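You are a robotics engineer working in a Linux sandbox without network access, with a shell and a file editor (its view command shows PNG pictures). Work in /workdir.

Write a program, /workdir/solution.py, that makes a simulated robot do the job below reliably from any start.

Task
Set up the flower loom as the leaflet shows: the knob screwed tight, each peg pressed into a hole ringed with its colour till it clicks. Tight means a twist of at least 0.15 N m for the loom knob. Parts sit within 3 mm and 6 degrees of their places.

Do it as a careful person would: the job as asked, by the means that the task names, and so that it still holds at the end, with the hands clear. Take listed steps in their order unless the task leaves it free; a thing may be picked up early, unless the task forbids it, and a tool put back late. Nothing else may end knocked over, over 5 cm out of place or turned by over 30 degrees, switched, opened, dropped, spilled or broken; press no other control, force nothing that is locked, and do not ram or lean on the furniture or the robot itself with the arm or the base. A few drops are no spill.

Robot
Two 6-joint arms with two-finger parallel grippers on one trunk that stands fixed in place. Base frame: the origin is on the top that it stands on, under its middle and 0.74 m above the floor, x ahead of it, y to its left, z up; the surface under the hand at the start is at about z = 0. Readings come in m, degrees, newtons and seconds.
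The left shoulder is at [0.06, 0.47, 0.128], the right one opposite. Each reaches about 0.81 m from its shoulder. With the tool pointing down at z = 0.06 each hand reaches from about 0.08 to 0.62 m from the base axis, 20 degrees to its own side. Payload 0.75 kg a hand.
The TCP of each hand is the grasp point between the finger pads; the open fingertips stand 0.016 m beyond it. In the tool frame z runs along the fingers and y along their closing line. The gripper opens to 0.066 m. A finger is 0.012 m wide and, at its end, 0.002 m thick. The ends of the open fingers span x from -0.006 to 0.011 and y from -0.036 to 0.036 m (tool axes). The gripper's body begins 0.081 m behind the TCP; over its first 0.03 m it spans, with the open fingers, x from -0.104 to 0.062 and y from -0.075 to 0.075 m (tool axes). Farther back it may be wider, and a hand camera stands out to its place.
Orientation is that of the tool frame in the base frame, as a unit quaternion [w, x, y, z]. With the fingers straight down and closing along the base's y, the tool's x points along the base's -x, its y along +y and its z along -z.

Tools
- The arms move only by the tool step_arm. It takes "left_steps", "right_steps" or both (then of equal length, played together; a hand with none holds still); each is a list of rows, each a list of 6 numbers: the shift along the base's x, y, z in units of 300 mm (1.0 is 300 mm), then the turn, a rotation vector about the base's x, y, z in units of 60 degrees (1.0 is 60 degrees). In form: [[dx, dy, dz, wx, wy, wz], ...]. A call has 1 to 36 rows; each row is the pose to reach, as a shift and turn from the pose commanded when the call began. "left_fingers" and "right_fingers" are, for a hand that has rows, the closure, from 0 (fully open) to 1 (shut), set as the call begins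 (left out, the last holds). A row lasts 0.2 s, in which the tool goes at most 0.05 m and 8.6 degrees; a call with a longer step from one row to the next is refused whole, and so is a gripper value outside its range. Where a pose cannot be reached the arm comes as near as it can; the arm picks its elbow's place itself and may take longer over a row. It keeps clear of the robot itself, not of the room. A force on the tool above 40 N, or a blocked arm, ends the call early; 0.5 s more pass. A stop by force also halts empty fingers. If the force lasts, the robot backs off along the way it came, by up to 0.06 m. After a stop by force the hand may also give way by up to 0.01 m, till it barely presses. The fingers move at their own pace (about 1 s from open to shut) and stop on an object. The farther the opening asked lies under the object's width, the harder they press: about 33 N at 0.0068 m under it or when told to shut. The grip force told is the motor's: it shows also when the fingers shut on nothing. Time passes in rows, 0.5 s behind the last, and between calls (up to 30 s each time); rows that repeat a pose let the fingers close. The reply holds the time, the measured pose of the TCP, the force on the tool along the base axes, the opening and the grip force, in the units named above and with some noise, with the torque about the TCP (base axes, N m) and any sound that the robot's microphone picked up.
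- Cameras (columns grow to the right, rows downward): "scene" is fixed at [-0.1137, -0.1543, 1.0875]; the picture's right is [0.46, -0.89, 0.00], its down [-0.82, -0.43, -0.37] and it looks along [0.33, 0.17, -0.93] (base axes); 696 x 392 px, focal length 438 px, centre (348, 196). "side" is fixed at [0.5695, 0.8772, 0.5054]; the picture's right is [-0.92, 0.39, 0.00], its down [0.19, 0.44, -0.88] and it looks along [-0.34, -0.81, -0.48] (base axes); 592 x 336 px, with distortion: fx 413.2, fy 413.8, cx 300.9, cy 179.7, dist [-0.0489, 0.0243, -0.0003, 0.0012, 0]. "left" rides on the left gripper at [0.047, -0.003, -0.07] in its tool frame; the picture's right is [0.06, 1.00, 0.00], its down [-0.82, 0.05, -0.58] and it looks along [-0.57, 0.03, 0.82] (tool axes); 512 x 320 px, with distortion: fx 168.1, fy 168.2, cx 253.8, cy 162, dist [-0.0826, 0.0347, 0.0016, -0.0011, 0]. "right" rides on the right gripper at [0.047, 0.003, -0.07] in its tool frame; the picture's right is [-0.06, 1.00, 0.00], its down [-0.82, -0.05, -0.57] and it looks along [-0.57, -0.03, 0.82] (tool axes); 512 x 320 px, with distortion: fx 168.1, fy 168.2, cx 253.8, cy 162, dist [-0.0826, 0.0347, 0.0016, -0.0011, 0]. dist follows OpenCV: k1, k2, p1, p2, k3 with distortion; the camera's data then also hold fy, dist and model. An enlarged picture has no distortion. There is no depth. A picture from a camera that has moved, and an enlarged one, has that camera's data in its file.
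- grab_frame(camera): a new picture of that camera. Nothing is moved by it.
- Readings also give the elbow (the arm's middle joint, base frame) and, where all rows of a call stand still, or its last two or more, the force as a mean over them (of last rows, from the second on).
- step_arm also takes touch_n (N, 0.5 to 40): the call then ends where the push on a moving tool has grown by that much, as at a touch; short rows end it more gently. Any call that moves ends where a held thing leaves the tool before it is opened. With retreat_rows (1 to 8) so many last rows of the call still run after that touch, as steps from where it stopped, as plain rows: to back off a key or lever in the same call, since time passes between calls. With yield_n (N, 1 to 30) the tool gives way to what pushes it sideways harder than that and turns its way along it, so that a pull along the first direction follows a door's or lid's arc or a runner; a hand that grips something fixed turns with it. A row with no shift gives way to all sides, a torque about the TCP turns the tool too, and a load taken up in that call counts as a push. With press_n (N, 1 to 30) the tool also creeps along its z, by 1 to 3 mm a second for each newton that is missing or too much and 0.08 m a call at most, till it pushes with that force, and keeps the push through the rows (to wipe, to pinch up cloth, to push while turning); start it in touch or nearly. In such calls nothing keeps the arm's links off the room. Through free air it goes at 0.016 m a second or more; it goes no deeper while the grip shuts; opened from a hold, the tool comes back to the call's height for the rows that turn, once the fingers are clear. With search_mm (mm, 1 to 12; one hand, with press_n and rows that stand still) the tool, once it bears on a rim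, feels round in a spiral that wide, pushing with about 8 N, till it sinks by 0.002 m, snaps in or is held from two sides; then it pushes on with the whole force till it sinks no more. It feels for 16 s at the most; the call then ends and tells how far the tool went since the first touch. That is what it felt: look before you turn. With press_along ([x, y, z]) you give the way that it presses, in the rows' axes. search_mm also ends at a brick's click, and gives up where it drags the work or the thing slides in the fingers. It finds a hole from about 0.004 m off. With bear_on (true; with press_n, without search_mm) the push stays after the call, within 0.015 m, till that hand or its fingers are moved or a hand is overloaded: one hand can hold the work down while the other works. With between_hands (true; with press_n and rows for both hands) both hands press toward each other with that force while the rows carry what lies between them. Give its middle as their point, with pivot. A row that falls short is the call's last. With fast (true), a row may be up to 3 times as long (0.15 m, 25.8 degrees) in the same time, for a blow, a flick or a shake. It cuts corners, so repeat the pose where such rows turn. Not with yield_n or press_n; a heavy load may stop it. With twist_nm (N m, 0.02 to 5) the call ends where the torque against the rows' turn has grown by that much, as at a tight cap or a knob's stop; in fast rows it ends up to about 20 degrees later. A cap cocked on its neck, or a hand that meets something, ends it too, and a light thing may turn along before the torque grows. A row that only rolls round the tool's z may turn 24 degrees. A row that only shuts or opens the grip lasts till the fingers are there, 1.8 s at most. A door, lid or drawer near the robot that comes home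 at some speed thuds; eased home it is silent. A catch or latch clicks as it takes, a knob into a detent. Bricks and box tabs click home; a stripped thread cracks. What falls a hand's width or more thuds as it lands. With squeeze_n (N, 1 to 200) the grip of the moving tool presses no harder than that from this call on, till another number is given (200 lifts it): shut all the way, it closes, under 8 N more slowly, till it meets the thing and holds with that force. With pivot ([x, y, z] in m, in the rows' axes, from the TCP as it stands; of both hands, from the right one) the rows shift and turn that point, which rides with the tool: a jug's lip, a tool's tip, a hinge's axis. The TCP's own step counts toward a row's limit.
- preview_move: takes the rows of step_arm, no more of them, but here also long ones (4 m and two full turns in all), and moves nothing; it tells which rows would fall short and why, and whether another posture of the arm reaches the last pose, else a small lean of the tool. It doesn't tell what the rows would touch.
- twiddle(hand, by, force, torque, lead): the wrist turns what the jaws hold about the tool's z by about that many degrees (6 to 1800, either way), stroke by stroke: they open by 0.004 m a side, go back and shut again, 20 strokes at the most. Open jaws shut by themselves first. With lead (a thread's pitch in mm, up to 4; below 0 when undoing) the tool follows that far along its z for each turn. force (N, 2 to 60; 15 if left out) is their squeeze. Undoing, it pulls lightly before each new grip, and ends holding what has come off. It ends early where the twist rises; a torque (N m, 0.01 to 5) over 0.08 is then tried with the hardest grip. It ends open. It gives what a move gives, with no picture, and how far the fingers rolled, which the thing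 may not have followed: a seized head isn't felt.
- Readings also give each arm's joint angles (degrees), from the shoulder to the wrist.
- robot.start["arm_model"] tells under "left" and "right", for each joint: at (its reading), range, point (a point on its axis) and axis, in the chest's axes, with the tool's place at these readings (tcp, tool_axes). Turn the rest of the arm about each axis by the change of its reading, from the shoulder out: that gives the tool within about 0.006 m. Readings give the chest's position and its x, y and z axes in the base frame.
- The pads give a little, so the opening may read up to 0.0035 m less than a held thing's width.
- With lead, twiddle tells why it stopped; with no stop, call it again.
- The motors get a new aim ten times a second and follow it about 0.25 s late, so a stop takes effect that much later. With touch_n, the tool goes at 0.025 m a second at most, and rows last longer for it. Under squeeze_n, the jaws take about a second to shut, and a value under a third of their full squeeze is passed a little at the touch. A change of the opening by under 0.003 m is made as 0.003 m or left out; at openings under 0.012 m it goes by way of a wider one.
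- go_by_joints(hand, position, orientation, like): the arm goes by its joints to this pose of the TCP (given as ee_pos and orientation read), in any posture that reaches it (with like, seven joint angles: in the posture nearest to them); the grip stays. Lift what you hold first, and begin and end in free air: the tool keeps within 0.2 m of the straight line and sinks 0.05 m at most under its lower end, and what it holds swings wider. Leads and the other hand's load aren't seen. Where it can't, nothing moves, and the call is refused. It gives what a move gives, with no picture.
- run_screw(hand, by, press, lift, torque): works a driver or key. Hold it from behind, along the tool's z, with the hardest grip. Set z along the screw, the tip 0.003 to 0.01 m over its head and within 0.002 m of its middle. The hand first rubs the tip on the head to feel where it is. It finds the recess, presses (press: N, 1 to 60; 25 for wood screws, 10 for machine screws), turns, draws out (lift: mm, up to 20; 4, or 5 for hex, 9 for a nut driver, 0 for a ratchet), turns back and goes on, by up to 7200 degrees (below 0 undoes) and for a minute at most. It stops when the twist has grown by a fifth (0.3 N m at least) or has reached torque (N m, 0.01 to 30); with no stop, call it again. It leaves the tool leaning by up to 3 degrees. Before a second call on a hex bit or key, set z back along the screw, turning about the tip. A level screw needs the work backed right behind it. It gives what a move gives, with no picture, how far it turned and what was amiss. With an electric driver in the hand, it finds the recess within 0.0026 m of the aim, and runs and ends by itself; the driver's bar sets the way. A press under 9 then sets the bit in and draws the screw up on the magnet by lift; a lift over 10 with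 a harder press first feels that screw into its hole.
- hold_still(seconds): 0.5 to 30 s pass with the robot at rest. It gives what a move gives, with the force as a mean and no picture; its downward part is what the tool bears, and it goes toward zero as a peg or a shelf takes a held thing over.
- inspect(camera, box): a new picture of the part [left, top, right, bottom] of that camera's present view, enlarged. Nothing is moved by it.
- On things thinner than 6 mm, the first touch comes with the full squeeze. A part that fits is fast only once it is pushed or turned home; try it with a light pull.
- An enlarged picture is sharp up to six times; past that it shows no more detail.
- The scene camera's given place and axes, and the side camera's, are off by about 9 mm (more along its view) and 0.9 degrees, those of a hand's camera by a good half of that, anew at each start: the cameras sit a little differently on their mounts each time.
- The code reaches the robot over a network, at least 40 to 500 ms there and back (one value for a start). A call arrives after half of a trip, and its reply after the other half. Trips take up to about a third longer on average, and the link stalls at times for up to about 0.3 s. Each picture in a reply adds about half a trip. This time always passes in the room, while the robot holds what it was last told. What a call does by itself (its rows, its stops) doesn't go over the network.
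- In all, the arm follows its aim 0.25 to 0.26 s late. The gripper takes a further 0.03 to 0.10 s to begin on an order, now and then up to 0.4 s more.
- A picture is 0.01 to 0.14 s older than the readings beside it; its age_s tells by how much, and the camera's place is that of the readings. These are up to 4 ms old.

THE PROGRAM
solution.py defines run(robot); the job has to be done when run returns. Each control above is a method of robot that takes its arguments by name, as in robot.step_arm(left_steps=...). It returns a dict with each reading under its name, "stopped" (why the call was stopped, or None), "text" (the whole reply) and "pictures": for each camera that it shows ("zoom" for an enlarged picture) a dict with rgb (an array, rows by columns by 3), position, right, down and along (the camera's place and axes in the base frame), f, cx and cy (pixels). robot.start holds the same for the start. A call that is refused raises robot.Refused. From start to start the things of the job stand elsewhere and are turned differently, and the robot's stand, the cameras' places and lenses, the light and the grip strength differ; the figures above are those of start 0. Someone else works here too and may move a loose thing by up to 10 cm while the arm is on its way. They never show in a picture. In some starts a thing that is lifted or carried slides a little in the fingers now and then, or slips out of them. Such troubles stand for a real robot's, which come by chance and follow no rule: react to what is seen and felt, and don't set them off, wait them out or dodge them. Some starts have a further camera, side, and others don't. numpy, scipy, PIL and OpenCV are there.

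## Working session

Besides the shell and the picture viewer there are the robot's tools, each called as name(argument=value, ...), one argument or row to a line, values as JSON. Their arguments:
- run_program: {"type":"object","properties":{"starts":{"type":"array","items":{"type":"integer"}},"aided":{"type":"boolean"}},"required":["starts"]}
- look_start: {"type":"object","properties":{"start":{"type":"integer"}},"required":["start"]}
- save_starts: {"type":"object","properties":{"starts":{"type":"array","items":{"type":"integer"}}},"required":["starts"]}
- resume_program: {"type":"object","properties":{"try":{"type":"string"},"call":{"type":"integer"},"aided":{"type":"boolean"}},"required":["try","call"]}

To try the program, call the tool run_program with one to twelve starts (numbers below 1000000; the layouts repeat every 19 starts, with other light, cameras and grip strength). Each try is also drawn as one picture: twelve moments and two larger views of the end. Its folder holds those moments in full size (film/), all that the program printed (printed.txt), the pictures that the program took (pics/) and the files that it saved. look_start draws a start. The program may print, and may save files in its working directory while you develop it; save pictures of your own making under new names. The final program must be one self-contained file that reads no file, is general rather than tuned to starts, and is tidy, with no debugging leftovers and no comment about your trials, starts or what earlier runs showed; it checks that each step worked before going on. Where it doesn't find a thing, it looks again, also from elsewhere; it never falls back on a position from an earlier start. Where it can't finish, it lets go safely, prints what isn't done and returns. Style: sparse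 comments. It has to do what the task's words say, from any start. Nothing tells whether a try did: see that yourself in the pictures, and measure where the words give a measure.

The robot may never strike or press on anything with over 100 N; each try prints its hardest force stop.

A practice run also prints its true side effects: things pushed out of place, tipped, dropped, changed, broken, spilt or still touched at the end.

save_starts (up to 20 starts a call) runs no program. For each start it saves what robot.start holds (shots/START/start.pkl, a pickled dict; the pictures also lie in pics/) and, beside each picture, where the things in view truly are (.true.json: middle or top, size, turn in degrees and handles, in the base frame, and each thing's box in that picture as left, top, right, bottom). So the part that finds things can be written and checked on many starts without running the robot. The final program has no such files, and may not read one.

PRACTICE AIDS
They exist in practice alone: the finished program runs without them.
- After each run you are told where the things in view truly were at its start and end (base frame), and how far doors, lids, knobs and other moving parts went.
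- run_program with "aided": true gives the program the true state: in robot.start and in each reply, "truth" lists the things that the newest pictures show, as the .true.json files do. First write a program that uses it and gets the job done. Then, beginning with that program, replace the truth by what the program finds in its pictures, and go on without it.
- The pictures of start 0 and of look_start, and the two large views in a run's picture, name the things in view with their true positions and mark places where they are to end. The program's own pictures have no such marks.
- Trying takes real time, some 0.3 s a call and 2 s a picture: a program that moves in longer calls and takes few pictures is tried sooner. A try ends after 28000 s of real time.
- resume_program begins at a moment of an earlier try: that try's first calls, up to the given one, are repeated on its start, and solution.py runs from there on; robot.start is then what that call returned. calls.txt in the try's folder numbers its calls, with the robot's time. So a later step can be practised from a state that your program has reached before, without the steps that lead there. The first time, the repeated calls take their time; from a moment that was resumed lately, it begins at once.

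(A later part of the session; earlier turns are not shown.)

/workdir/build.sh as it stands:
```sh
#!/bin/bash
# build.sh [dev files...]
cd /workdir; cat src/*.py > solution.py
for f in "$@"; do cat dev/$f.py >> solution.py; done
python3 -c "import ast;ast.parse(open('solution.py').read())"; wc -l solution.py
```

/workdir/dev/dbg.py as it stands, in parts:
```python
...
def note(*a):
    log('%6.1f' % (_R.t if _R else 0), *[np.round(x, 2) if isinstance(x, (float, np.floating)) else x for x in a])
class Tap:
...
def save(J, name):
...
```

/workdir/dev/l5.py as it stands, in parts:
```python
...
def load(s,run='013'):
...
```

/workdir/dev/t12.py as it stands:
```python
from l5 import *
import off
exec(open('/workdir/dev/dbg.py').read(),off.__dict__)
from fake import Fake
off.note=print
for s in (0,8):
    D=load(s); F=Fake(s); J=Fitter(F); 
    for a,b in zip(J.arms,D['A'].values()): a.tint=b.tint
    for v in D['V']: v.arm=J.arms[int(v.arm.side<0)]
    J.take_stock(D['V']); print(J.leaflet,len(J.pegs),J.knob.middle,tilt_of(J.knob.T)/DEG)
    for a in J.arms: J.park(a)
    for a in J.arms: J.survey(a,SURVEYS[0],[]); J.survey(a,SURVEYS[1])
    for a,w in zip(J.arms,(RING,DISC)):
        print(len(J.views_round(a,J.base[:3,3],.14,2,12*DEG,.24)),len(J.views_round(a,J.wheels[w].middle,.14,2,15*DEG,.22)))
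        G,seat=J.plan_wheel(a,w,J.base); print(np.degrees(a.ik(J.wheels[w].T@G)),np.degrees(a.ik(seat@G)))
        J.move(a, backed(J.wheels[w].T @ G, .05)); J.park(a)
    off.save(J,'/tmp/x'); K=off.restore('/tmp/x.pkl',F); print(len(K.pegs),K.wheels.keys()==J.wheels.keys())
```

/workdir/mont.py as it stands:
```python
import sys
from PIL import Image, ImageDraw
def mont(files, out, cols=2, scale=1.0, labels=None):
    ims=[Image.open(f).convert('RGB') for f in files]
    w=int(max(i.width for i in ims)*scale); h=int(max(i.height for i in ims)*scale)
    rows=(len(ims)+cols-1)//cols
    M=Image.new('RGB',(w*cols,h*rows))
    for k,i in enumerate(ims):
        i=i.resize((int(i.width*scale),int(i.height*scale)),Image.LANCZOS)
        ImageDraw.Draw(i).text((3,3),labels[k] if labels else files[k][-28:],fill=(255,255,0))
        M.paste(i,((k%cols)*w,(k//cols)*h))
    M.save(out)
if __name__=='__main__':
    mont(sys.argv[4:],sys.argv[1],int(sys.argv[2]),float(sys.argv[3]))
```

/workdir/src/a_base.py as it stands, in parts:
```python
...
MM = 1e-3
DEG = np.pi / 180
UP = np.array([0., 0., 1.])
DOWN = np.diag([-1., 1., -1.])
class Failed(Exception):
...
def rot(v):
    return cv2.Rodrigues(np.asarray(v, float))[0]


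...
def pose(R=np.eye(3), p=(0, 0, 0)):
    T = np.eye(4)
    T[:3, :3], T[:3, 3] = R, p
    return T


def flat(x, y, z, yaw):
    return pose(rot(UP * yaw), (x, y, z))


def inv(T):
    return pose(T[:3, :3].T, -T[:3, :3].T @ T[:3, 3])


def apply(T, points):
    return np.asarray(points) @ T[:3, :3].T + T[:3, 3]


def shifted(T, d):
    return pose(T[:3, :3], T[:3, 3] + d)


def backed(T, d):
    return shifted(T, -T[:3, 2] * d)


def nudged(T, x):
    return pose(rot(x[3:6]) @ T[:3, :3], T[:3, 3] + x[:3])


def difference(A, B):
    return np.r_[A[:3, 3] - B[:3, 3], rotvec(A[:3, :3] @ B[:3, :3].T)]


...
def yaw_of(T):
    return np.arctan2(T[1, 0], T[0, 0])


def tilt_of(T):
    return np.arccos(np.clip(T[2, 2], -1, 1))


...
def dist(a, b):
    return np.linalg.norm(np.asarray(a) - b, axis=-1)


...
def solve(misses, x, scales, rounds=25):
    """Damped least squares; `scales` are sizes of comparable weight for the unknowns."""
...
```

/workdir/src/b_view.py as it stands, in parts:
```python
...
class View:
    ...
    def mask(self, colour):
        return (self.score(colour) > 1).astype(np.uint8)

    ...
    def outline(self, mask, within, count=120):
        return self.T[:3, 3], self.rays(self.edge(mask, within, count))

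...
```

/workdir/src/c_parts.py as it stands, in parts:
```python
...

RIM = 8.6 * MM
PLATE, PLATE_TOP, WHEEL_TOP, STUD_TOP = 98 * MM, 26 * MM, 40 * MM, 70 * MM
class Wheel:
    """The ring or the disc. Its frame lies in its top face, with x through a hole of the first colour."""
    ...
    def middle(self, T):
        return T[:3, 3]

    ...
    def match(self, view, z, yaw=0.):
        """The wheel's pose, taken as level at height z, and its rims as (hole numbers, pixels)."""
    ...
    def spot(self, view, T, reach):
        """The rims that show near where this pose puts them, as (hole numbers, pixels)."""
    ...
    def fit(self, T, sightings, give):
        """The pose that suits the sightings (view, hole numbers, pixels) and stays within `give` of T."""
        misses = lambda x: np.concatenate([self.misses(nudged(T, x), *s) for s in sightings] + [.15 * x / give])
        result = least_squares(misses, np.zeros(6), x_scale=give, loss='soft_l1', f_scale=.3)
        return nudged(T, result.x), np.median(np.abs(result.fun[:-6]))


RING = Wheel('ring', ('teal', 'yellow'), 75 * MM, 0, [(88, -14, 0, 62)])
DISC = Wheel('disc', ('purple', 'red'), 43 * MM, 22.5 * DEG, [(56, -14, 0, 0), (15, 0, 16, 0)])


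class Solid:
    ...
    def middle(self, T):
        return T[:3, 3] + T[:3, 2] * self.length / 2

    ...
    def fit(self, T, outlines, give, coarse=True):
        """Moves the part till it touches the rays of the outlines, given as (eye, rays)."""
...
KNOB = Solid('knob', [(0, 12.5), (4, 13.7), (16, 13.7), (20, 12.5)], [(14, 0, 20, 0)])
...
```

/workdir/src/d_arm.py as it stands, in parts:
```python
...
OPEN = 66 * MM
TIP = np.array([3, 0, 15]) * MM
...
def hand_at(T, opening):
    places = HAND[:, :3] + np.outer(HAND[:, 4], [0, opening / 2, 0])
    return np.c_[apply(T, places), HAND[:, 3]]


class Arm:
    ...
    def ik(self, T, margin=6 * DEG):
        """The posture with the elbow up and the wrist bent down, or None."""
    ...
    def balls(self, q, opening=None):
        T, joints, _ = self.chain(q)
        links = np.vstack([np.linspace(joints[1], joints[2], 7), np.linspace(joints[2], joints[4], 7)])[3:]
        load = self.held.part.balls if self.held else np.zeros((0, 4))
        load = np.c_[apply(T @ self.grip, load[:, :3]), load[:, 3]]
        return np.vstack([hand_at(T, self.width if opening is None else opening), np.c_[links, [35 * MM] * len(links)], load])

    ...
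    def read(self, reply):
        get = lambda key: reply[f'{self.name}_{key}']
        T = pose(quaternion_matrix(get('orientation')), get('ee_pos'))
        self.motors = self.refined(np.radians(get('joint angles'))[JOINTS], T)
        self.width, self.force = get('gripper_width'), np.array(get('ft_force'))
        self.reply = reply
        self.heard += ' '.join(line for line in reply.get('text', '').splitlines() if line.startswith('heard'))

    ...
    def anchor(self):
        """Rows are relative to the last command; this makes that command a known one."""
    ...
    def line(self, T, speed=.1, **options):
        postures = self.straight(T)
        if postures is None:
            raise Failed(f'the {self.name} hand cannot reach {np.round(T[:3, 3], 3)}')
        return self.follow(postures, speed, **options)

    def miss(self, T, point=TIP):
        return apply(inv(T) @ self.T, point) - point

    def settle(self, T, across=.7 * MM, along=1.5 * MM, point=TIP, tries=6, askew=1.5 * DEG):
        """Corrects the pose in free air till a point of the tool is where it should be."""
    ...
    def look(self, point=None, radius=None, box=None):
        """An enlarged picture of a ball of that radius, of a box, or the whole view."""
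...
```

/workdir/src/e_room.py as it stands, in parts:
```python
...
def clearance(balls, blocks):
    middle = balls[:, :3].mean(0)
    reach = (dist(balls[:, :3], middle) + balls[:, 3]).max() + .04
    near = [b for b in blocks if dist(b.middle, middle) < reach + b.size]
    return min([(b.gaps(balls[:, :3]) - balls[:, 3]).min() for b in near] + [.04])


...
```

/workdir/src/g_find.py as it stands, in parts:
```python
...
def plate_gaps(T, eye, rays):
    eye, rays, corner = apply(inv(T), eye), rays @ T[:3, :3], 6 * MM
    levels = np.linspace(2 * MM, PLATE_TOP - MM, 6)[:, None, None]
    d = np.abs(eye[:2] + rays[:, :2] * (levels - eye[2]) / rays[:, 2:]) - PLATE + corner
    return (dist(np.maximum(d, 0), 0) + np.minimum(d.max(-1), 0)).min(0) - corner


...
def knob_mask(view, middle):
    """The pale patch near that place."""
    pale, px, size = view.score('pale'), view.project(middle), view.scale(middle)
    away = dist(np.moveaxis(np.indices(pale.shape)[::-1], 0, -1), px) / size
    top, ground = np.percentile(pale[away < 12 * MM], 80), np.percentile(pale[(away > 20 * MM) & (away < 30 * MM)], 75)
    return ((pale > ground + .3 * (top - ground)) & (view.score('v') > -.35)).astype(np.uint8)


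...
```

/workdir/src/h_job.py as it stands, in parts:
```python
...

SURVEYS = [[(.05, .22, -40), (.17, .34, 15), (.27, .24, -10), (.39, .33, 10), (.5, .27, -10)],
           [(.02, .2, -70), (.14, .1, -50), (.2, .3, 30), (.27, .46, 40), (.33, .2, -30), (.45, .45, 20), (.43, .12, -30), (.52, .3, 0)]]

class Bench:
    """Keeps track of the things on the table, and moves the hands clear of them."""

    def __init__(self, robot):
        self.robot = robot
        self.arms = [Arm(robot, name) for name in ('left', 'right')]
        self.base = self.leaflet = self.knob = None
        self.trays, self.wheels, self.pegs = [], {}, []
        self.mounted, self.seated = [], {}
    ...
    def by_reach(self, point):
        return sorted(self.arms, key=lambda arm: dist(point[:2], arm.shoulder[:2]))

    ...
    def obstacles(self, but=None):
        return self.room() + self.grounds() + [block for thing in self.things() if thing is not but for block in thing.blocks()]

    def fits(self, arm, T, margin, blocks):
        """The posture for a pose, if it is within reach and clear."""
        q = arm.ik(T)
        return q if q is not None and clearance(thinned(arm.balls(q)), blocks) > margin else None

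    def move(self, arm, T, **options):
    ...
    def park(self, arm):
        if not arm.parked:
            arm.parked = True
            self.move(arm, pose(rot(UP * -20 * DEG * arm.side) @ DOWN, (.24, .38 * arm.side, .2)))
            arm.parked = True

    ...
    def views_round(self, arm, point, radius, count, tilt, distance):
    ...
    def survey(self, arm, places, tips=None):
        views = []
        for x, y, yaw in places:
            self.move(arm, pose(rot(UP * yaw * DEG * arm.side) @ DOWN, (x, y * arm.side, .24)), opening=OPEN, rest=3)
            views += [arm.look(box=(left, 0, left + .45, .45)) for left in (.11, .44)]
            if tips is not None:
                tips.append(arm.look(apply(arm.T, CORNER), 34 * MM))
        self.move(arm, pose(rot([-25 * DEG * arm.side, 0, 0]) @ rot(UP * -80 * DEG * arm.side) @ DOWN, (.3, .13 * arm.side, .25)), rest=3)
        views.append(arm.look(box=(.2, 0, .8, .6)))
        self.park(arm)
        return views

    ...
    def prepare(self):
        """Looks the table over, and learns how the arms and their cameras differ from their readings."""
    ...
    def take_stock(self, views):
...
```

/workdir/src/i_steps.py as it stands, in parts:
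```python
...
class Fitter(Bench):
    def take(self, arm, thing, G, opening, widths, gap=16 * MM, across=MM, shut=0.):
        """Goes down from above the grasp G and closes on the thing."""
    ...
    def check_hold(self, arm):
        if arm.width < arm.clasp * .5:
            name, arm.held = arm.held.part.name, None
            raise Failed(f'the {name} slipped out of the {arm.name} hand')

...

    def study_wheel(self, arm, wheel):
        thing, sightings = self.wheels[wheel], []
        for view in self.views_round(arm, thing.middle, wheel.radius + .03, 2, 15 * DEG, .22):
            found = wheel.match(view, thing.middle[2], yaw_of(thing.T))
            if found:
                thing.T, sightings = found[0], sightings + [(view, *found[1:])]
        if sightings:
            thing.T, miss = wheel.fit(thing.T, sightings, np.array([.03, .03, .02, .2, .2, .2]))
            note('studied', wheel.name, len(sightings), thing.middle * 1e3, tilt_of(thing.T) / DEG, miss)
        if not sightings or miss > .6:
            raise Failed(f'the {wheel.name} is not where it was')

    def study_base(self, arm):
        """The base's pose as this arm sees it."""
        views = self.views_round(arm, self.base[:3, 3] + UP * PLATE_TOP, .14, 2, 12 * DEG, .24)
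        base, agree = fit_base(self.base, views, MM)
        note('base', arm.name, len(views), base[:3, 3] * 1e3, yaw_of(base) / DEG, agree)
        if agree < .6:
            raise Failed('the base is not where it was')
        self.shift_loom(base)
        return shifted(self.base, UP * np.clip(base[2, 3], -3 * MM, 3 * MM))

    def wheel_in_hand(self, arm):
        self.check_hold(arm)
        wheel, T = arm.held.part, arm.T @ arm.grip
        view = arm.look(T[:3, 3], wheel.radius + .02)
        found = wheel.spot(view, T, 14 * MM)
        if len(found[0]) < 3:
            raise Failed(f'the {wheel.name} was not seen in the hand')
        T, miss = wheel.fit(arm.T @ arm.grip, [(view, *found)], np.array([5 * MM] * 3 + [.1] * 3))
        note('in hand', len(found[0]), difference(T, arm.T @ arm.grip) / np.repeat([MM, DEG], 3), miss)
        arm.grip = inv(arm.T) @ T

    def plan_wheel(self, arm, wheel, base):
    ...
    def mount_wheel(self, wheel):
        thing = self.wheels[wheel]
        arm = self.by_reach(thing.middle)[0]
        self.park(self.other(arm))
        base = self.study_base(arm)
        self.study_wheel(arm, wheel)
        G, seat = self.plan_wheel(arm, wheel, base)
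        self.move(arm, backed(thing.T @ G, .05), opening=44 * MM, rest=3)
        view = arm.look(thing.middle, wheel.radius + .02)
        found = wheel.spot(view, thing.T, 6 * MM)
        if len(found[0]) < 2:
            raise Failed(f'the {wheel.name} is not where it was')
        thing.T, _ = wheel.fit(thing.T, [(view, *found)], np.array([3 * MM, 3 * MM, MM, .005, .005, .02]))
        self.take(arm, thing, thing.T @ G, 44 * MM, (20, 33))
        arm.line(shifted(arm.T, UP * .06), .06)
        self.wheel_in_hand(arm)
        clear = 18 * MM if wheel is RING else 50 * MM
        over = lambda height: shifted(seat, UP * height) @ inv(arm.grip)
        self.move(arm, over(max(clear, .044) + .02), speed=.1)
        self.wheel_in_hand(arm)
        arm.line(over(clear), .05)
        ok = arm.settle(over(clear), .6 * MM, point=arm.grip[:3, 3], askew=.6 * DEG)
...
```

run_program(
  starts=[0,3,8,15],
)

```text
start 0: the program ran to its end; ended at 178 s after 106 calls; force stops 0; side effects: none; picture: runs/014_start0/film.png
truly, at the start (base frame, m): loom base middle [0.306, 0.009, 0.035], turned -107.0 degrees; loom ring middle [0.418, 0.292, 0.013], turned 171.0 degrees; loom disc middle [0.4, -0.213, 0.021], turned -15.0 degrees; loom knob middle [0.462, -0.316, 0.016], turned 44.0 degrees; loom peg middle [0.174, -0.169, 0.006], turned 8.0 degrees; loom peg middle [0.428, 0.431, 0.01], turned -56.0 degrees; loom peg middle [0.13, 0.282, 0.006], turned -138.0 degrees; loom peg middle [0.377, -0.304, 0.012], turned -106.0 degrees; loom peg middle [0.375, 0.434, 0.009], turned 58.0 degrees; loom peg middle [0.261, -0.24, 0.012], turned -6.0 degrees; loom peg middle [0.347, -0.419, 0.006], turned 77.0 degrees; loom peg middle [0.242, 0.208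, 0.006], turned -2.0 degrees; loom peg middle [0.139, 0.202, 0.006], turned 10.0 degrees; loom peg middle [0.31, -0.303, 0.012], turned -13.0 degrees; loom peg middle [0.305, 0.246, 0.012], turned -180.0 degrees; loom peg middle [0.091, -0.227, 0.006], turned 129.0 degrees
truly, at the end (base frame, m): loom base middle [0.306, 0.009, 0.035], turned -107.0 degrees; loom ring middle [0.418, 0.294, 0.013], turned 170.0 degrees; loom disc middle [0.4, -0.213, 0.021], turned -15.0 degrees; loom knob middle [0.462, -0.316, 0.016], turned 44.0 degrees; loom peg middle [0.174, -0.169, 0.006], turned 8.0 degrees; loom peg middle [0.428, 0.431, 0.01], turned -56.0 degrees; loom peg middle [0.13, 0.282, 0.006], turned -138.0 degrees; loom peg middle [0.377, -0.304, 0.012], turned -106.0 degrees; loom peg middle [0.375, 0.434, 0.009], turned 58.0 degrees; loom peg middle [0.261, -0.24, 0.012], turned -6.0 degrees; loom peg middle [0.347, -0.419, 0.006], turned 77.0 degrees; loom peg middle [0.242, 0.208, 0.006], turned -2.0 degrees; loom peg middle [0.139, 0.202, 0.006], turned 10.0 degrees; loom peg middle [0.31, -0.303, 0.012], turned -13.0 degrees; loom peg middle [0.305, 0.246, 0.012], turned -180.0 degrees; loom peg middle [0.091, -0.227, 0.006], turned 129.0 degrees
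failed the ring slipped out of the left hand

start 3: the program ran to its end; ended at 227 s after 108 calls; force stops 0; side effects: flower loom ring is still touched; picture: runs/014_start3/film.png
truly, at the start (base frame, m): loom base middle [0.213, -0.037, 0.035], turned -7.0 degrees; loom ring middle [0.456, 0.326, 0.013], turned 128.0 degrees; loom disc middle [0.411, -0.275, 0.021], turned 177.0 degrees; loom knob middle [0.296, -0.227, 0.014], turned 179.0 degrees; loom peg middle [0.045, -0.162, 0.006], turned -32.0 degrees; loom peg middle [0.269, 0.213, 0.012], turned -6.0 degrees; loom peg middle [0.079, 0.187, 0.006], turned 91.0 degrees; loom peg middle [0.396, -0.447, 0.01], turned -14.0 degrees; loom peg middle [0.246, 0.376, 0.012], turned -86.0 degrees; loom peg middle [0.415, -0.407, 0.012], turned 154.0 degrees; loom peg middle [0.264, -0.469, 0.006], turned -122.0 degrees; loom peg middle [0.164, 0.377, 0.006], turned -107.0 degrees; loom peg middle [0.124, 0.202, 0.006], turned 121.0 degrees; loom peg middle [0.465, -0.41, 0.01], turned -59.0 degrees; loom peg middle [0.242, 0.215, 0.032], turned -91.0 degrees; loom peg middle [0.069, -0.239, 0.006], turned -149.0 degrees
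truly, at the end (base frame, m): loom base middle [0.213, -0.037, 0.035], turned -7.0 degrees; loom ring middle [0.453, 0.328, 0.072], turned 130.0 degrees; loom disc middle [0.411, -0.275, 0.021], turned 177.0 degrees; loom knob middle [0.296, -0.227, 0.014], turned 179.0 degrees; loom peg middle [0.045, -0.162, 0.006], turned -32.0 degrees; loom peg middle [0.269, 0.213, 0.012], turned -6.0 degrees; loom peg middle [0.079, 0.187, 0.006], turned 91.0 degrees; loom peg middle [0.396, -0.447, 0.01], turned -14.0 degrees; loom peg middle [0.246, 0.376, 0.012], turned -86.0 degrees; loom peg middle [0.415, -0.407, 0.012], turned 154.0 degrees; loom peg middle [0.264, -0.469, 0.006], turned -122.0 degrees; loom peg middle [0.164, 0.377, 0.006], turned -107.0 degrees; loom peg middle [0.124, 0.202, 0.006], turned 121.0 degrees; loom peg middle [0.465, -0.41, 0.01], turned -59.0 degrees; loom peg middle [0.242, 0.215, 0.032], turned -91.0 degrees; loom peg middle [0.069, -0.239, 0.006], turned -149.0 degrees
failed the ring was not seen in the hand

start 8: the program ran to its end; ended at 229 s after 107 calls; force stops 0; side effects: flower loom ring is still touched; picture: runs/014_start8/film.png
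truly, at the start (base frame, m): loom base middle [0.389, -0.062, 0.035], turned 10.0 degrees; loom ring middle [0.424, 0.315, 0.013], turned 23.0 degrees; loom disc middle [0.429, -0.314, 0.021], turned 77.0 degrees; loom knob middle [0.359, -0.48, 0.016], turned 153.0 degrees; loom peg middle [0.11, -0.28, 0.006], turned -28.0 degrees; loom peg middle [0.358, 0.178, 0.012], turned 55.0 degrees; loom peg middle [0.116, 0.124, 0.006], turned 116.0 degrees; loom peg middle [0.321, -0.349, 0.012], turned 1.0 degrees; loom peg middle [0.235, 0.335, 0.008], turned 143.0 degrees; loom peg middle [0.5, -0.499, 0.006], turned -83.0 degrees; loom peg middle [0.215, -0.444, 0.006], turned -171.0 degrees; loom peg middle [0.457, 0.11, 0.01], turned -22.0 degrees; loom peg middle [0.168, 0.147, 0.006], turned 98.0 degrees; loom peg middle [0.401, -0.449, 0.012], turned -60.0 degrees; loom peg middle [0.317, 0.164, 0.012], turned -155.0 degrees; loom peg middle [0.174, -0.27, 0.006], turned 56.0 degrees
truly, at the end (base frame, m): loom base middle [0.389, -0.062, 0.035], turned 10.0 degrees; loom ring middle [0.423, 0.317, 0.073], turned 23.0 degrees; loom disc middle [0.429, -0.314, 0.021], turned 77.0 degrees; loom knob middle [0.359, -0.48, 0.016], turned 153.0 degrees; loom peg middle [0.11, -0.28, 0.006], turned -28.0 degrees; loom peg middle [0.358, 0.178, 0.012], turned 55.0 degrees; loom peg middle [0.116, 0.124, 0.006], turned 116.0 degrees; loom peg middle [0.321, -0.349, 0.012], turned 1.0 degrees; loom peg middle [0.235, 0.335, 0.008], turned 143.0 degrees; loom peg middle [0.5, -0.499, 0.006], turned -83.0 degrees; loom peg middle [0.215, -0.444, 0.006], turned -171.0 degrees; loom peg middle [0.457, 0.11, 0.01], turned -21.0 degrees; loom peg middle [0.168,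 0.147, 0.006], turned 98.0 degrees; loom peg middle [0.401, -0.449, 0.012], turned -60.0 degrees; loom peg middle [0.317, 0.164, 0.012], turned -155.0 degrees; loom peg middle [0.174, -0.27, 0.006], turned 56.0 degrees
failed the ring was not seen in the hand

start 15: the program ran to its end; ended at 37 s after 32 calls; force stops 0; side effects: none; picture: runs/014_start15/film.png
truly, at the start (base frame, m): loom base middle [0.396, 0.019, 0.035], turned 111.0 degrees; loom ring middle [0.465, 0.356, 0.013], turned 17.0 degrees; loom disc middle [0.384, -0.256, 0.021], turned -54.0 degrees; loom knob middle [0.322, -0.377, 0.016], turned -77.0 degrees; loom peg middle [0.058, -0.178, 0.006], turned -146.0 degrees; loom peg middle [0.24, 0.434, 0.009], turned 114.0 degrees; loom peg middle [0.23, 0.203, 0.006], turned -87.0 degrees; loom peg middle [0.216, -0.396, 0.01], turned -121.0 degrees; loom peg middle [0.352, 0.209, 0.01], turned -118.0 degrees; loom peg middle [0.464, -0.365, 0.012], turned -167.0 degrees; loom peg middle [0.286, -0.173, 0.008], turned 17.0 degrees; loom peg middle [0.262, 0.281, 0.012], turned 0.0 degrees; loom peg middle [0.133, 0.199, 0.006], turned -49.0 degrees; loom peg middle [0.524, -0.197, 0.006], turned 4.0 degrees; loom peg middle [0.284, 0.248, 0.032], turned -90.0 degrees; loom peg middle [0.1, -0.227, 0.006], turned 165.0 degrees
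truly, at the end (base frame, m): loom base middle [0.396, 0.019, 0.035], turned 111.0 degrees; loom ring middle [0.465, 0.356, 0.013], turned 17.0 degrees; loom disc middle [0.384, -0.256, 0.021], turned -54.0 degrees; loom knob middle [0.322, -0.377, 0.016], turned -77.0 degrees; loom peg middle [0.058, -0.178, 0.006], turned -146.0 degrees; loom peg middle [0.24, 0.434, 0.009], turned 114.0 degrees; loom peg middle [0.23, 0.203, 0.006], turned -87.0 degrees; loom peg middle [0.216, -0.396, 0.01], turned -121.0 degrees; loom peg middle [0.352, 0.209, 0.01], turned -118.0 degrees; loom peg middle [0.464, -0.365, 0.012], turned -167.0 degrees; loom peg middle [0.286, -0.173, 0.008], turned 17.0 degrees; loom peg middle [0.262, 0.281, 0.012], turned 0.0 degrees; loom peg middle [0.133, 0.199, 0.006], turned -49.0 degrees; loom peg middle [0.524, -0.197, 0.006], turned 4.0 degrees; loom peg middle [0.284, 0.248, 0.032], turned -90.0 degrees; loom peg middle [0.1, -0.227, 0.006], turned 165.0 degrees
failed the right arm was stopped on its way
```

```bash
cd /workdir/runs; for s in 0 3 8 15; do echo == $s; cut -c1-260 014_start$s/log.txt; done; python3 ../mont.py a 3 1 $(for s in 0 3 8; do ls 014_start$s/pics/*.png | tail -2; done); ls 014_start15/film; tail -3 014_start15/calls.txt
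```

```text
== 0
 130.7 (np.float64(0.5500000000000006), np.float64(-0.11799999999999955), np.float64(0.2920000000000008)) [('p', [97, -177, 8]), ('p', [551, -336, 8]), ('p', [301, 242, 9]), ('p', [137, 199, 9]), ('r', [140, 356, 3]), ('r', [78, -225, 7]), ('r', [298, -300, 11
 130.7 saved a call 92
 162.0 base left 2 [303.9   6.2   1.7] -16.25 0.95
 168.1 studied ring 2 [414.9 289.5  20.1] 0.09 0.06
 174.2 take ring [ 1.3 -0.  -0.9]
 176.2 width 25.9 [ 1.6 -0.  -0.1]
 178.2 STOPPED step_arm stopped in row 6 (left hand): the held thing left the tool; the commanded pose is now the measured one
== 3
 172.5 (np.float64(0.5020000000000006), np.float64(-0.24999999999999967), np.float64(0.1700000000000007)) [('p', [127, 203, 8]), ('p', [263, -375, 9]), ('p', [84, -305, 8]), ('p', [246, 214, 32]), ('r', [77, -240, 8]), ('r', [168, 300, 8]), ('r', [229, 343, 13
 172.5 saved a call 92
 200.5 base left 2 [214.1 -37.4   1.2] -8.19 0.95
 210.0 studied ring 2 [462.8 322.5  19.8] 0.04 0.07
 220.9 take ring [-0.6  0.1 -1.1]
 223.2 width 25.6 [-0.8 -0.1 -0.8]
== 8
 173.0 (np.float64(0.5440000000000006), np.float64(-0.35199999999999976), np.float64(0.07000000000000062)) [('p', [190, -337, 4]), ('p', [315, 162, 14]), ('p', [316, -378, 8]), ('p', [168, 143, 8]), ('r', [173, -268, 6]), ('r', [181, 208, 7]), ('r', [399, 172,
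 173.0 saved a call 92
 203.9 base left 2 [387.7 -65.8   2.2] 9.99 0.95
 214.4 studied ring 2 [423.4 311.9  20.1] 0.13 0.09
 223.5 take ring [0.  1.2 0.7]
 225.8 width 26.0 [0.2 1.2 1.1]
== 15
  36.6 STOPPED step_arm stopped in row 11 (right hand): the arm was blocked; the commanded pose is now the measured one
00_0s.png
01_7s.png
02_7s.png
03_14s.png
04_14s.png
05_20s.png
06_20s.png
07_27s.png
08_27s.png
09_33s.png
10_33s.png
11_37s.png
30 33.6 s inspect
31 33.8 s inspect
32 36.6 s step_armTraceback (most recent call last):
    format = EXTENSION[ext]
             ~~~~~~~~~^^^^^
KeyError: ''

The above exception was the direct cause of the following exception:

Traceback (most recent call last):
  File "/workdir/runs/../mont.py", line 14, in <module>
    mont(sys.argv[4:],sys.argv[1],int(sys.argv[2]),float(sys.argv[3]))
    ~~~~^^^^^^^^^^^^^^^^^^^^^^^^^^^^^^^^^^^^^^^^^^^^^^^^^^^^^^^^^^^^^^
  File "/workdir/runs/../mont.py", line 12, in mont
    M.save(out)
    ~~~~~~^^^^^
ValueError: unknown file extension: 
```

View /workdir/v/a.png

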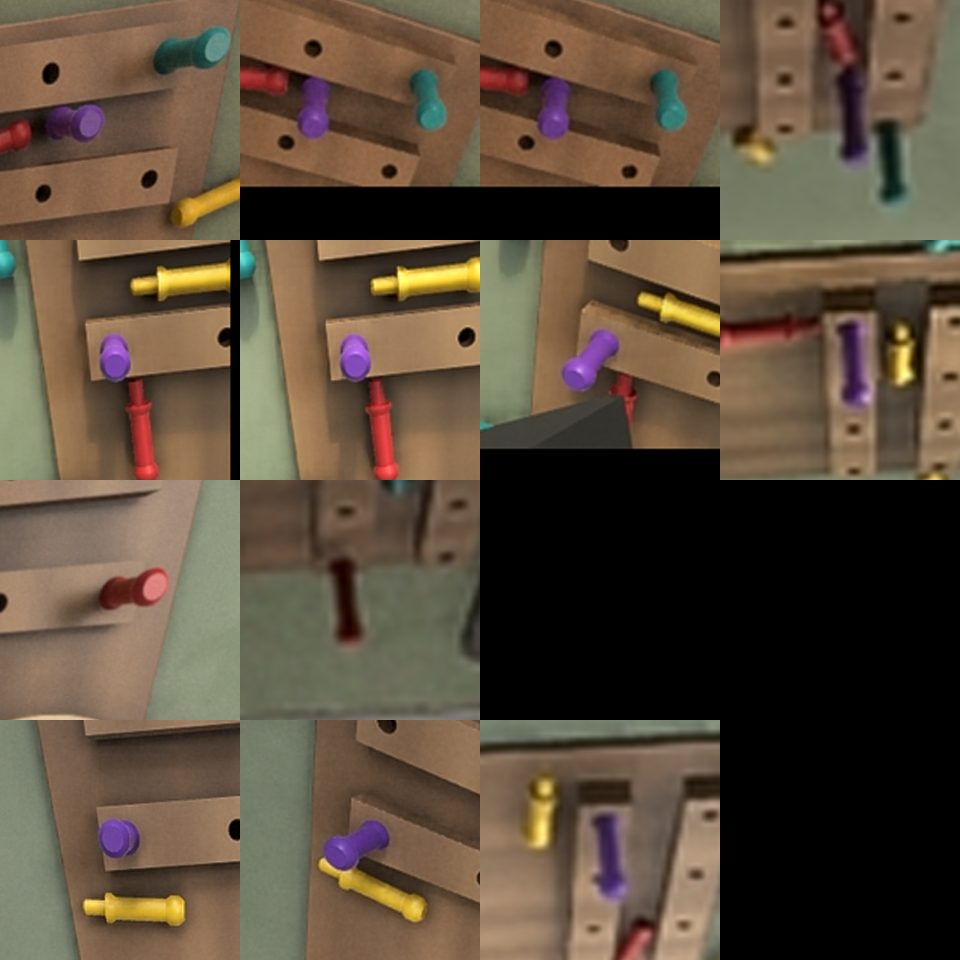

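```bash
cd /workdir/runs; python3 ../mont.py ../v/a.png 3 1 $(for s in 0 3 8; do ls 014_start$s/pics/*.png | tail -2; done) 014_start15/film/11_37s.png 014_start15/film/10_33s.png $(ls 014_start15/pics/*.png | tail -1)
```

```text
(no output)
```

View /workdir/v/a.png

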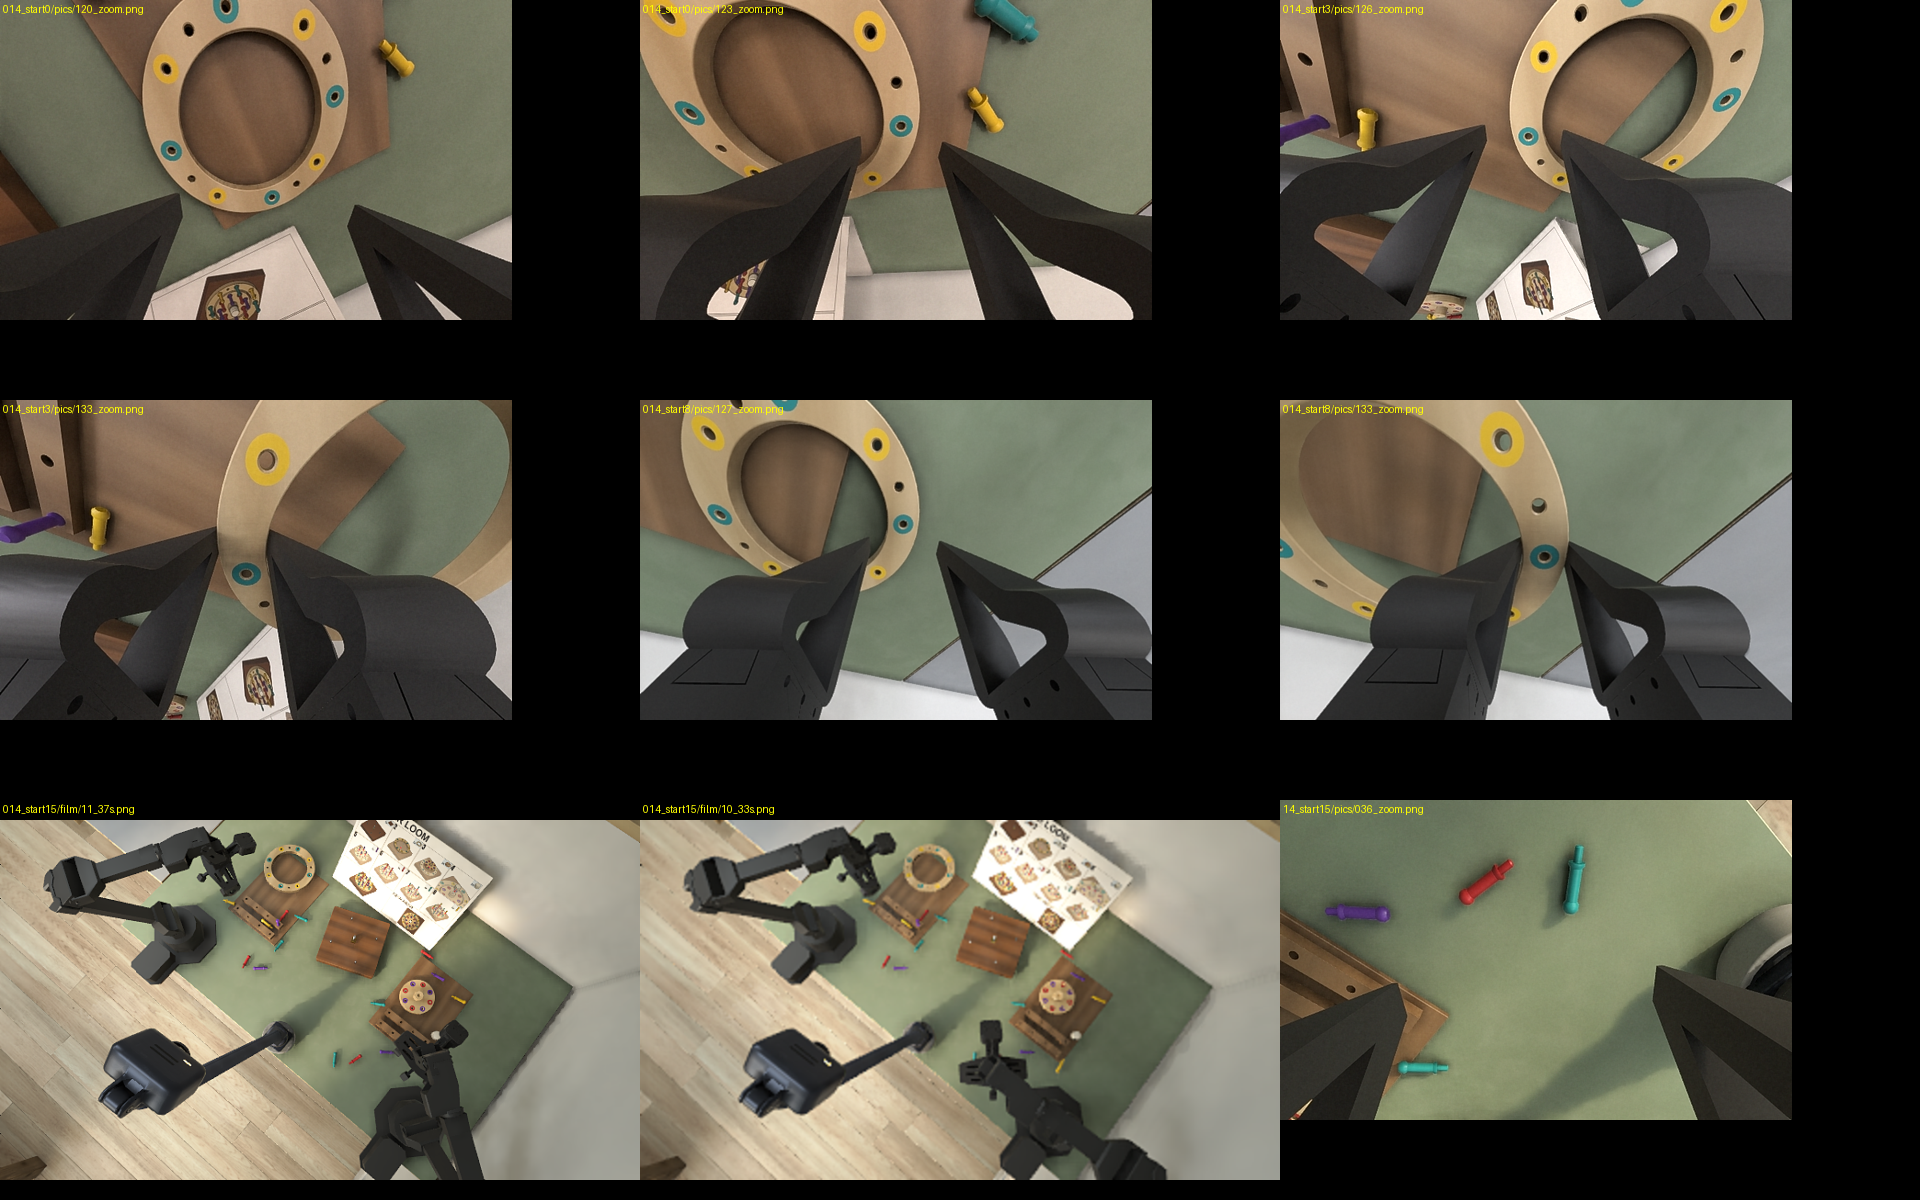

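```bash
cd /workdir; python3 - <<'E'
s=open('src/c_parts.py').read()
s=s.replace('''

RING = Wheel(''','''
    def off_rims(self, T, eye, rays, first):
        """For rays at the rims of one colour: how far each lands outside the nearest rim, and that hole's number."""
        eye, rays = apply(inv(T), eye), rays @ T[:3, :3]
        away = cdist(eye - rays * eye[2] / rays[:, 2:], self.holes[first::2])
        return away.min(1) - RIM, first + 2 * away.argmin(1)

    def trace(self, T, views, give, reach):
        """Fits the wheel to all that shows of its rims' edges; returns its pose and the share seen of each rim."""
        start, x, give = T, np.zeros(6), np.array(give)
        whole = [(view, *found) for view in views for found in [self.spot(view, T, reach)] if len(found[0])]
        if whole:
            T = self.fit(T, whole, give)[0]
            x = difference(T, start)
        for band in (2.5 * MM, 1.2 * MM):
            outlines = []
            for view, first in itertools.product(views, (0, 1)):
                eye, rays = view.outline(view.mask(self.colours[first]), 1 - view.hidden, 3000)
                rays = rays[np.abs(self.off_rims(T, eye, rays, first)[0]) < band]
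                outlines.append((eye, rays[::len(rays) // 200 + 1], first))
            gaps = lambda x: np.concatenate([self.off_rims(nudged(start, x), *outline)[0] for outline in outlines]) / (band / 3)
            x, _ = solve(lambda x: np.r_[.3 * gaps(x) / np.hypot(1, gaps(x)), x / give], x, np.repeat([MM, .01], 3), 12)
            T = nudged(start, x)
        seen = np.zeros((8, 12), bool)
        for eye, rays, first in outlines:
            gaps, index = self.off_rims(T, eye, rays, first)
            landing = apply(inv(T), eye + rays * ((T[:3, 3] - eye) @ T[:3, 2] / (rays @ T[:3, 2]))[:, None]) - self.holes[index]
            sector = (np.arctan2(landing[:, 1], landing[:, 0]) // (np.pi / 6)).astype(int) % 12
            seen[index[np.abs(gaps) < .6 * MM], sector[np.abs(gaps) < .6 * MM]] = True
        note('   trace', self.name, len(whole) and sum(len(w[1]) for w in whole), seen.sum(1), np.median(np.concatenate([self.off_rims(T, *o)[0] for o in outlines] + [[0]])) * 1e3)
        return T, seen.mean(1)


RING = Wheel(''')
open('src/c_parts.py','w').write(s)

s=open('src/g_find.py').read()
s=s.replace("np.linspace(2 * MM, PLATE_TOP - MM, 6)","np.linspace(2 * MM, PLATE_TOP, 6)")
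open('src/g_find.py','w').write(s)

s=open('src/d_arm.py').read()
s=s.replace("np.c_[links, [35 * MM] * len(links)]","np.c_[links, np.where(dist(links, joints[2]) < .02, 55, 35) * MM]")
open('src/d_arm.py','w').write(s)

s=open('src/h_job.py').read()
a=s.index("SURVEYS ="); b=s.index("class Bench")
s=s[:a]+'''# Places of the hand, with its turn and its lean, from which an arm sees its half of the table.
SURVEYS = [[(.06, .21, -40, 0), (.22, .3, 15, 12), (.29, .23, -10, 0), (.39, .33, 10, 0), (.5, .27, -10, 0)],
           [(.02, .19, -70, 0), (.14, .1, -50, 0), (.24, .26, 30, 15), (.33, .46, 40, 10), (.33, .2, -30, 0),
            (.45, .45, 20, 0), (.43, .12, -30, 0), (.52, .3, 0, -10)]]


'''+s[b:]
s=s.replace('''        for x, y, yaw in places:
            self.move(arm, pose(rot(UP * yaw * DEG * arm.side) @ DOWN, (x, y * arm.side, .24)), opening=OPEN, rest=3)''','''        for x, y, yaw, lean in places:
            R = rot([0, lean * DEG, 0]) @ rot(UP * yaw * DEG * arm.side) @ DOWN
            self.move(arm, pose(R, (x, y * arm.side, .235)), opening=OPEN, rest=3)''')
s=s.replace("(.24, .38 * arm.side, .2)","(.28, .36 * arm.side, .19)")
open('src/h_job.py','w').write(s)

s=open('src/i_steps.py').read()
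a=s.index("    def study_wheel"); b=s.index("    def study_base")
s=s[:a]+'''    def study_wheel(self, arm, wheel):
        thing = self.wheels[wheel]
        views = self.views_round(arm, thing.middle, wheel.radius + .04, 2, 15 * DEG, .23)
        T = thing.T
        for found in filter(None, (wheel.match(view, T[2, 3], yaw_of(T)) for view in views)):
            T = found[0]
        T, seen = wheel.trace(T, views, [.03, .03, .03, .2, .2, .2], 8 * MM)
        note('studied', wheel.name, T[:3, 3] * 1e3, tilt_of(T) / DEG, yaw_of(T) / DEG)
        if seen.sum() < 3:
            raise Failed(f'the {wheel.name} is not where it was')
        thing.T = T

'''+s[b:]
a=s.index("        found = wheel.spot(view, T, 14 * MM)"); b=s.index("        arm.grip = inv(arm.T) @ T\n")
s=s[:a]+'''        T, seen = wheel.trace(arm.T @ arm.grip, [view], [3 * MM] * 3 + [.04] * 3, 14 * MM)
        if seen.sum() < 1.4:
            raise Failed(f'the {wheel.name} was not seen in the hand')
        note('in hand', difference(T, arm.T @ arm.grip) / np.repeat([MM, DEG], 3))
'''+s[b:]
a=s.index("        found = wheel.spot(view, thing.T, 6 * MM)"); b=s.index("        self.take(arm, thing, thing.T @ G, 44")
s=s[:a]+'''        thing.T, seen = wheel.trace(thing.T, [view], [3 * MM, 3 * MM, MM, .005, .005, .02], 8 * MM)
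        if seen.sum() < 2:
            raise Failed(f'the {wheel.name} is not where it was')
'''+s[b:]
s+='''
    def study_knob(self, arm):
        knob = self.knob
        views = self.views_round(arm, knob.middle, .04, 3, 28 * DEG, .15)
        T, overlap = KNOB.trace(knob.T, [(view, knob_mask(view, knob.middle)) for view in views], (.02, .02, .01, .5, .5), (12 * MM, 5 * MM, 2 * MM))
        note('knob', len(views), KNOB.middle(T) * 1e3, T[:3, 2] * 100, overlap)
        if overlap < .7:
            raise Failed('the knob is not where it was')
        knob.T = T
        return views

    def take_knob(self, arm):
        self.study_knob(arm)
        knob, plans = self.knob, []
        blocks = self.obstacles(knob)
        for yaw, opening, depth in itertools.product(np.arange(24) * 15 * DEG, (42 * MM, 34 * MM), (15 * MM, 11 * MM)):
            G = knob.T @ flat(0, 0, depth - TIP[2], yaw)
            q = self.fits(arm, backed(G, .04), 0, blocks)
            if q is not None and arm.ik(G) is not None:
                room = min(clearance(hand_at(G, opening), blocks), opening / 2 - 14 * MM, 4 * MM)
                plans.append((room / MM + depth / (4 * MM) - .5 * abs(q[5]) + 4 * abs(G[2, 1]), G, opening))
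        if not plans:
            raise Failed('the knob is out of reach')
        _, G, opening = max(plans, key=lambda plan: plan[0])
        self.move(arm, backed(G, .04), opening=opening, rest=3)
        self.take(arm, knob, G, opening, (21, 31), gap=19 * MM)
        arm.line(shifted(arm.T, UP * .05), .06)
        self.knob_in_hand(arm)

    def knob_in_hand(self, arm):
        self.check_hold(arm)
        view = arm.look(KNOB.middle(arm.T @ arm.grip), .03)
        T = arm.T @ arm.grip
        T, overlap = KNOB.trace(T, [(view, knob_mask(view, KNOB.middle(T)))], (MM, MM, MM, .03, .03), (4 * MM, 2 * MM))
        note('knob in hand', KNOB.middle(arm.grip) * 1e3, arm.grip[:3, 2] * 100, KNOB.middle(inv(arm.T) @ T) * 1e3, (inv(arm.T) @ T)[:3, 2] * 100, overlap)

    def mount_knob(self):
        arm = self.by_reach(self.knob.middle)[0]
        self.study_wheel(arm, DISC)
        stud = apply(self.wheels[DISC].T, UP * (STUD_TOP - WHEEL_TOP))
        self.take_knob(arm)
        facing = np.arctan2(*(stud - arm.shoulder)[1::-1])
        R = rot(UP * facing) @ DOWN
        over = lambda h: pose(R, stud + UP * h - R @ apply(arm.grip, UP * KNOB.length))
        self.move(arm, over(.03), speed=.1)
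        self.knob_in_hand(arm)
        arm.line(over(4 * MM), .05)
        ok = arm.settle(over(4 * MM), .5 * MM)
        for h in (0, -3, -6, -9):
            arm.line(over(h * MM), .03)
            note(ok, h, arm.miss(over(0)) * 1e3, arm.force, arm.heard)
        arm.look(stud, .04)
        self.over = over(0)
'''
open('src/i_steps.py','w').write(s)
E
cat > dev/e6.py <<'E'
def run(robot):
    J = Fitter(Tap(robot))
    try:
        J.views = J.prepare()
        J.take_stock(J.views)
        note(len(J.pegs), J.knob and J.knob.middle*1e3)
        save(J, 'a')
        for k in range(3):
            try:
                J.mount_wheel(RING); break
            except Failed as e:
                note(e); a = J.arms[0]; assert not a.held; a.anchor(); a.line(shifted(a.T, UP*.04))
        J.park(J.arms[0]); save(J, 'b')
        J.mount_wheel(DISC); J.park(J.arms[1]); save(J, 'c')
        J.mount_knob(); save(J, 'd')
    except Failed as e:
        print('failed', e)
E
./build.sh dbg e6; cd dev; python3 - <<'E'
from l5 import *
import off,time
off.note=print
D=load(0); W={'ring':RING,'disc':DISC}
for n,v,i,p in D['sight'][::5]:
    t=time.time(); T,seen=W[n].trace(nudged(D['wheels'][n],np.array([.003,.002,0,0,0,.02])),[D['vl'](v)],[.03,.03,.03,.2,.2,.2],8*MM); print(difference(T,D['wheels'][n])/np.repeat([MM,DEG],3),time.time()-t)
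E
python3 t12.py
```

```text
1511 solution.py
   trace ring 8 [12 12 12 12 11 11 12  8] -0.04815036605506674
[-0.09 -0.02  0.   -0.1   0.25  0.  ] 0.07770609855651855
   trace ring 8 [10 10 12 12 12 12 12 12] -0.0632006003674192
[ 0.25  0.08 -0.24 -0.39  0.45  0.06] 0.07166194915771484
   trace disc 8 [12 12 12 12 12 12 12 12] -0.0608092127878275
[ 0.11 -0.2   0.08 -0.15 -0.14  0.1 ] 0.0656270980834961
   trace disc 8 [12 12 12 12 12 12 12 12] -0.08519242300657377
[ 0.12  0.25 -0.06 -0.04 -0.08 -0.01] 0.06470942497253418
   trace disc 8 [12 12 12 12 12 12 12 12] -0.06220486533040949
[-0.17  0.29  0.2  -0.02 -0.23 -0.01] 0.0650339126586914
(np.float64(0.5460000000000006), np.float64(-0.12999999999999956), np.float64(0.2860000000000008)) 16 [ 0.5 -0.3  0. ] 179.58147241661257
2 2
[ 16.5  16.3 109.6   0.   54.1   6.9] [56.1 29.2 83.8  0.  67.  39.5]
2 2
[37.1 20.5 99.7  0.  59.9  0.3] [63.  40.7 60.6  0.  78.7 27.2]
saved /tmp/x call 50
16 True
(np.float64(0.5420000000000006), np.float64(-0.34799999999999975), np.float64(0.06600000000000061)) 16 [ 0.4 -0.5  0. ] 178.71219487914743
2 2
[ 14.9  10.7 118.1   0.   51.2  37.4] [55.8 48.  49.8  0.  82.2 65. ]
2 2
[ 23.5  17.7 104.    0.   58.2  -1.1] [51.1 37.2 66.9  0.  75.9  4.4]
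saved /tmp/x call 50
16 True
```

```bash
cd /workdir; sed -i 's/^RIM = 8.6 \* MM/RIM = 8.5 * MM/' src/c_parts.py; ./build.sh dbg e6
```

```text
1511 solution.py
```

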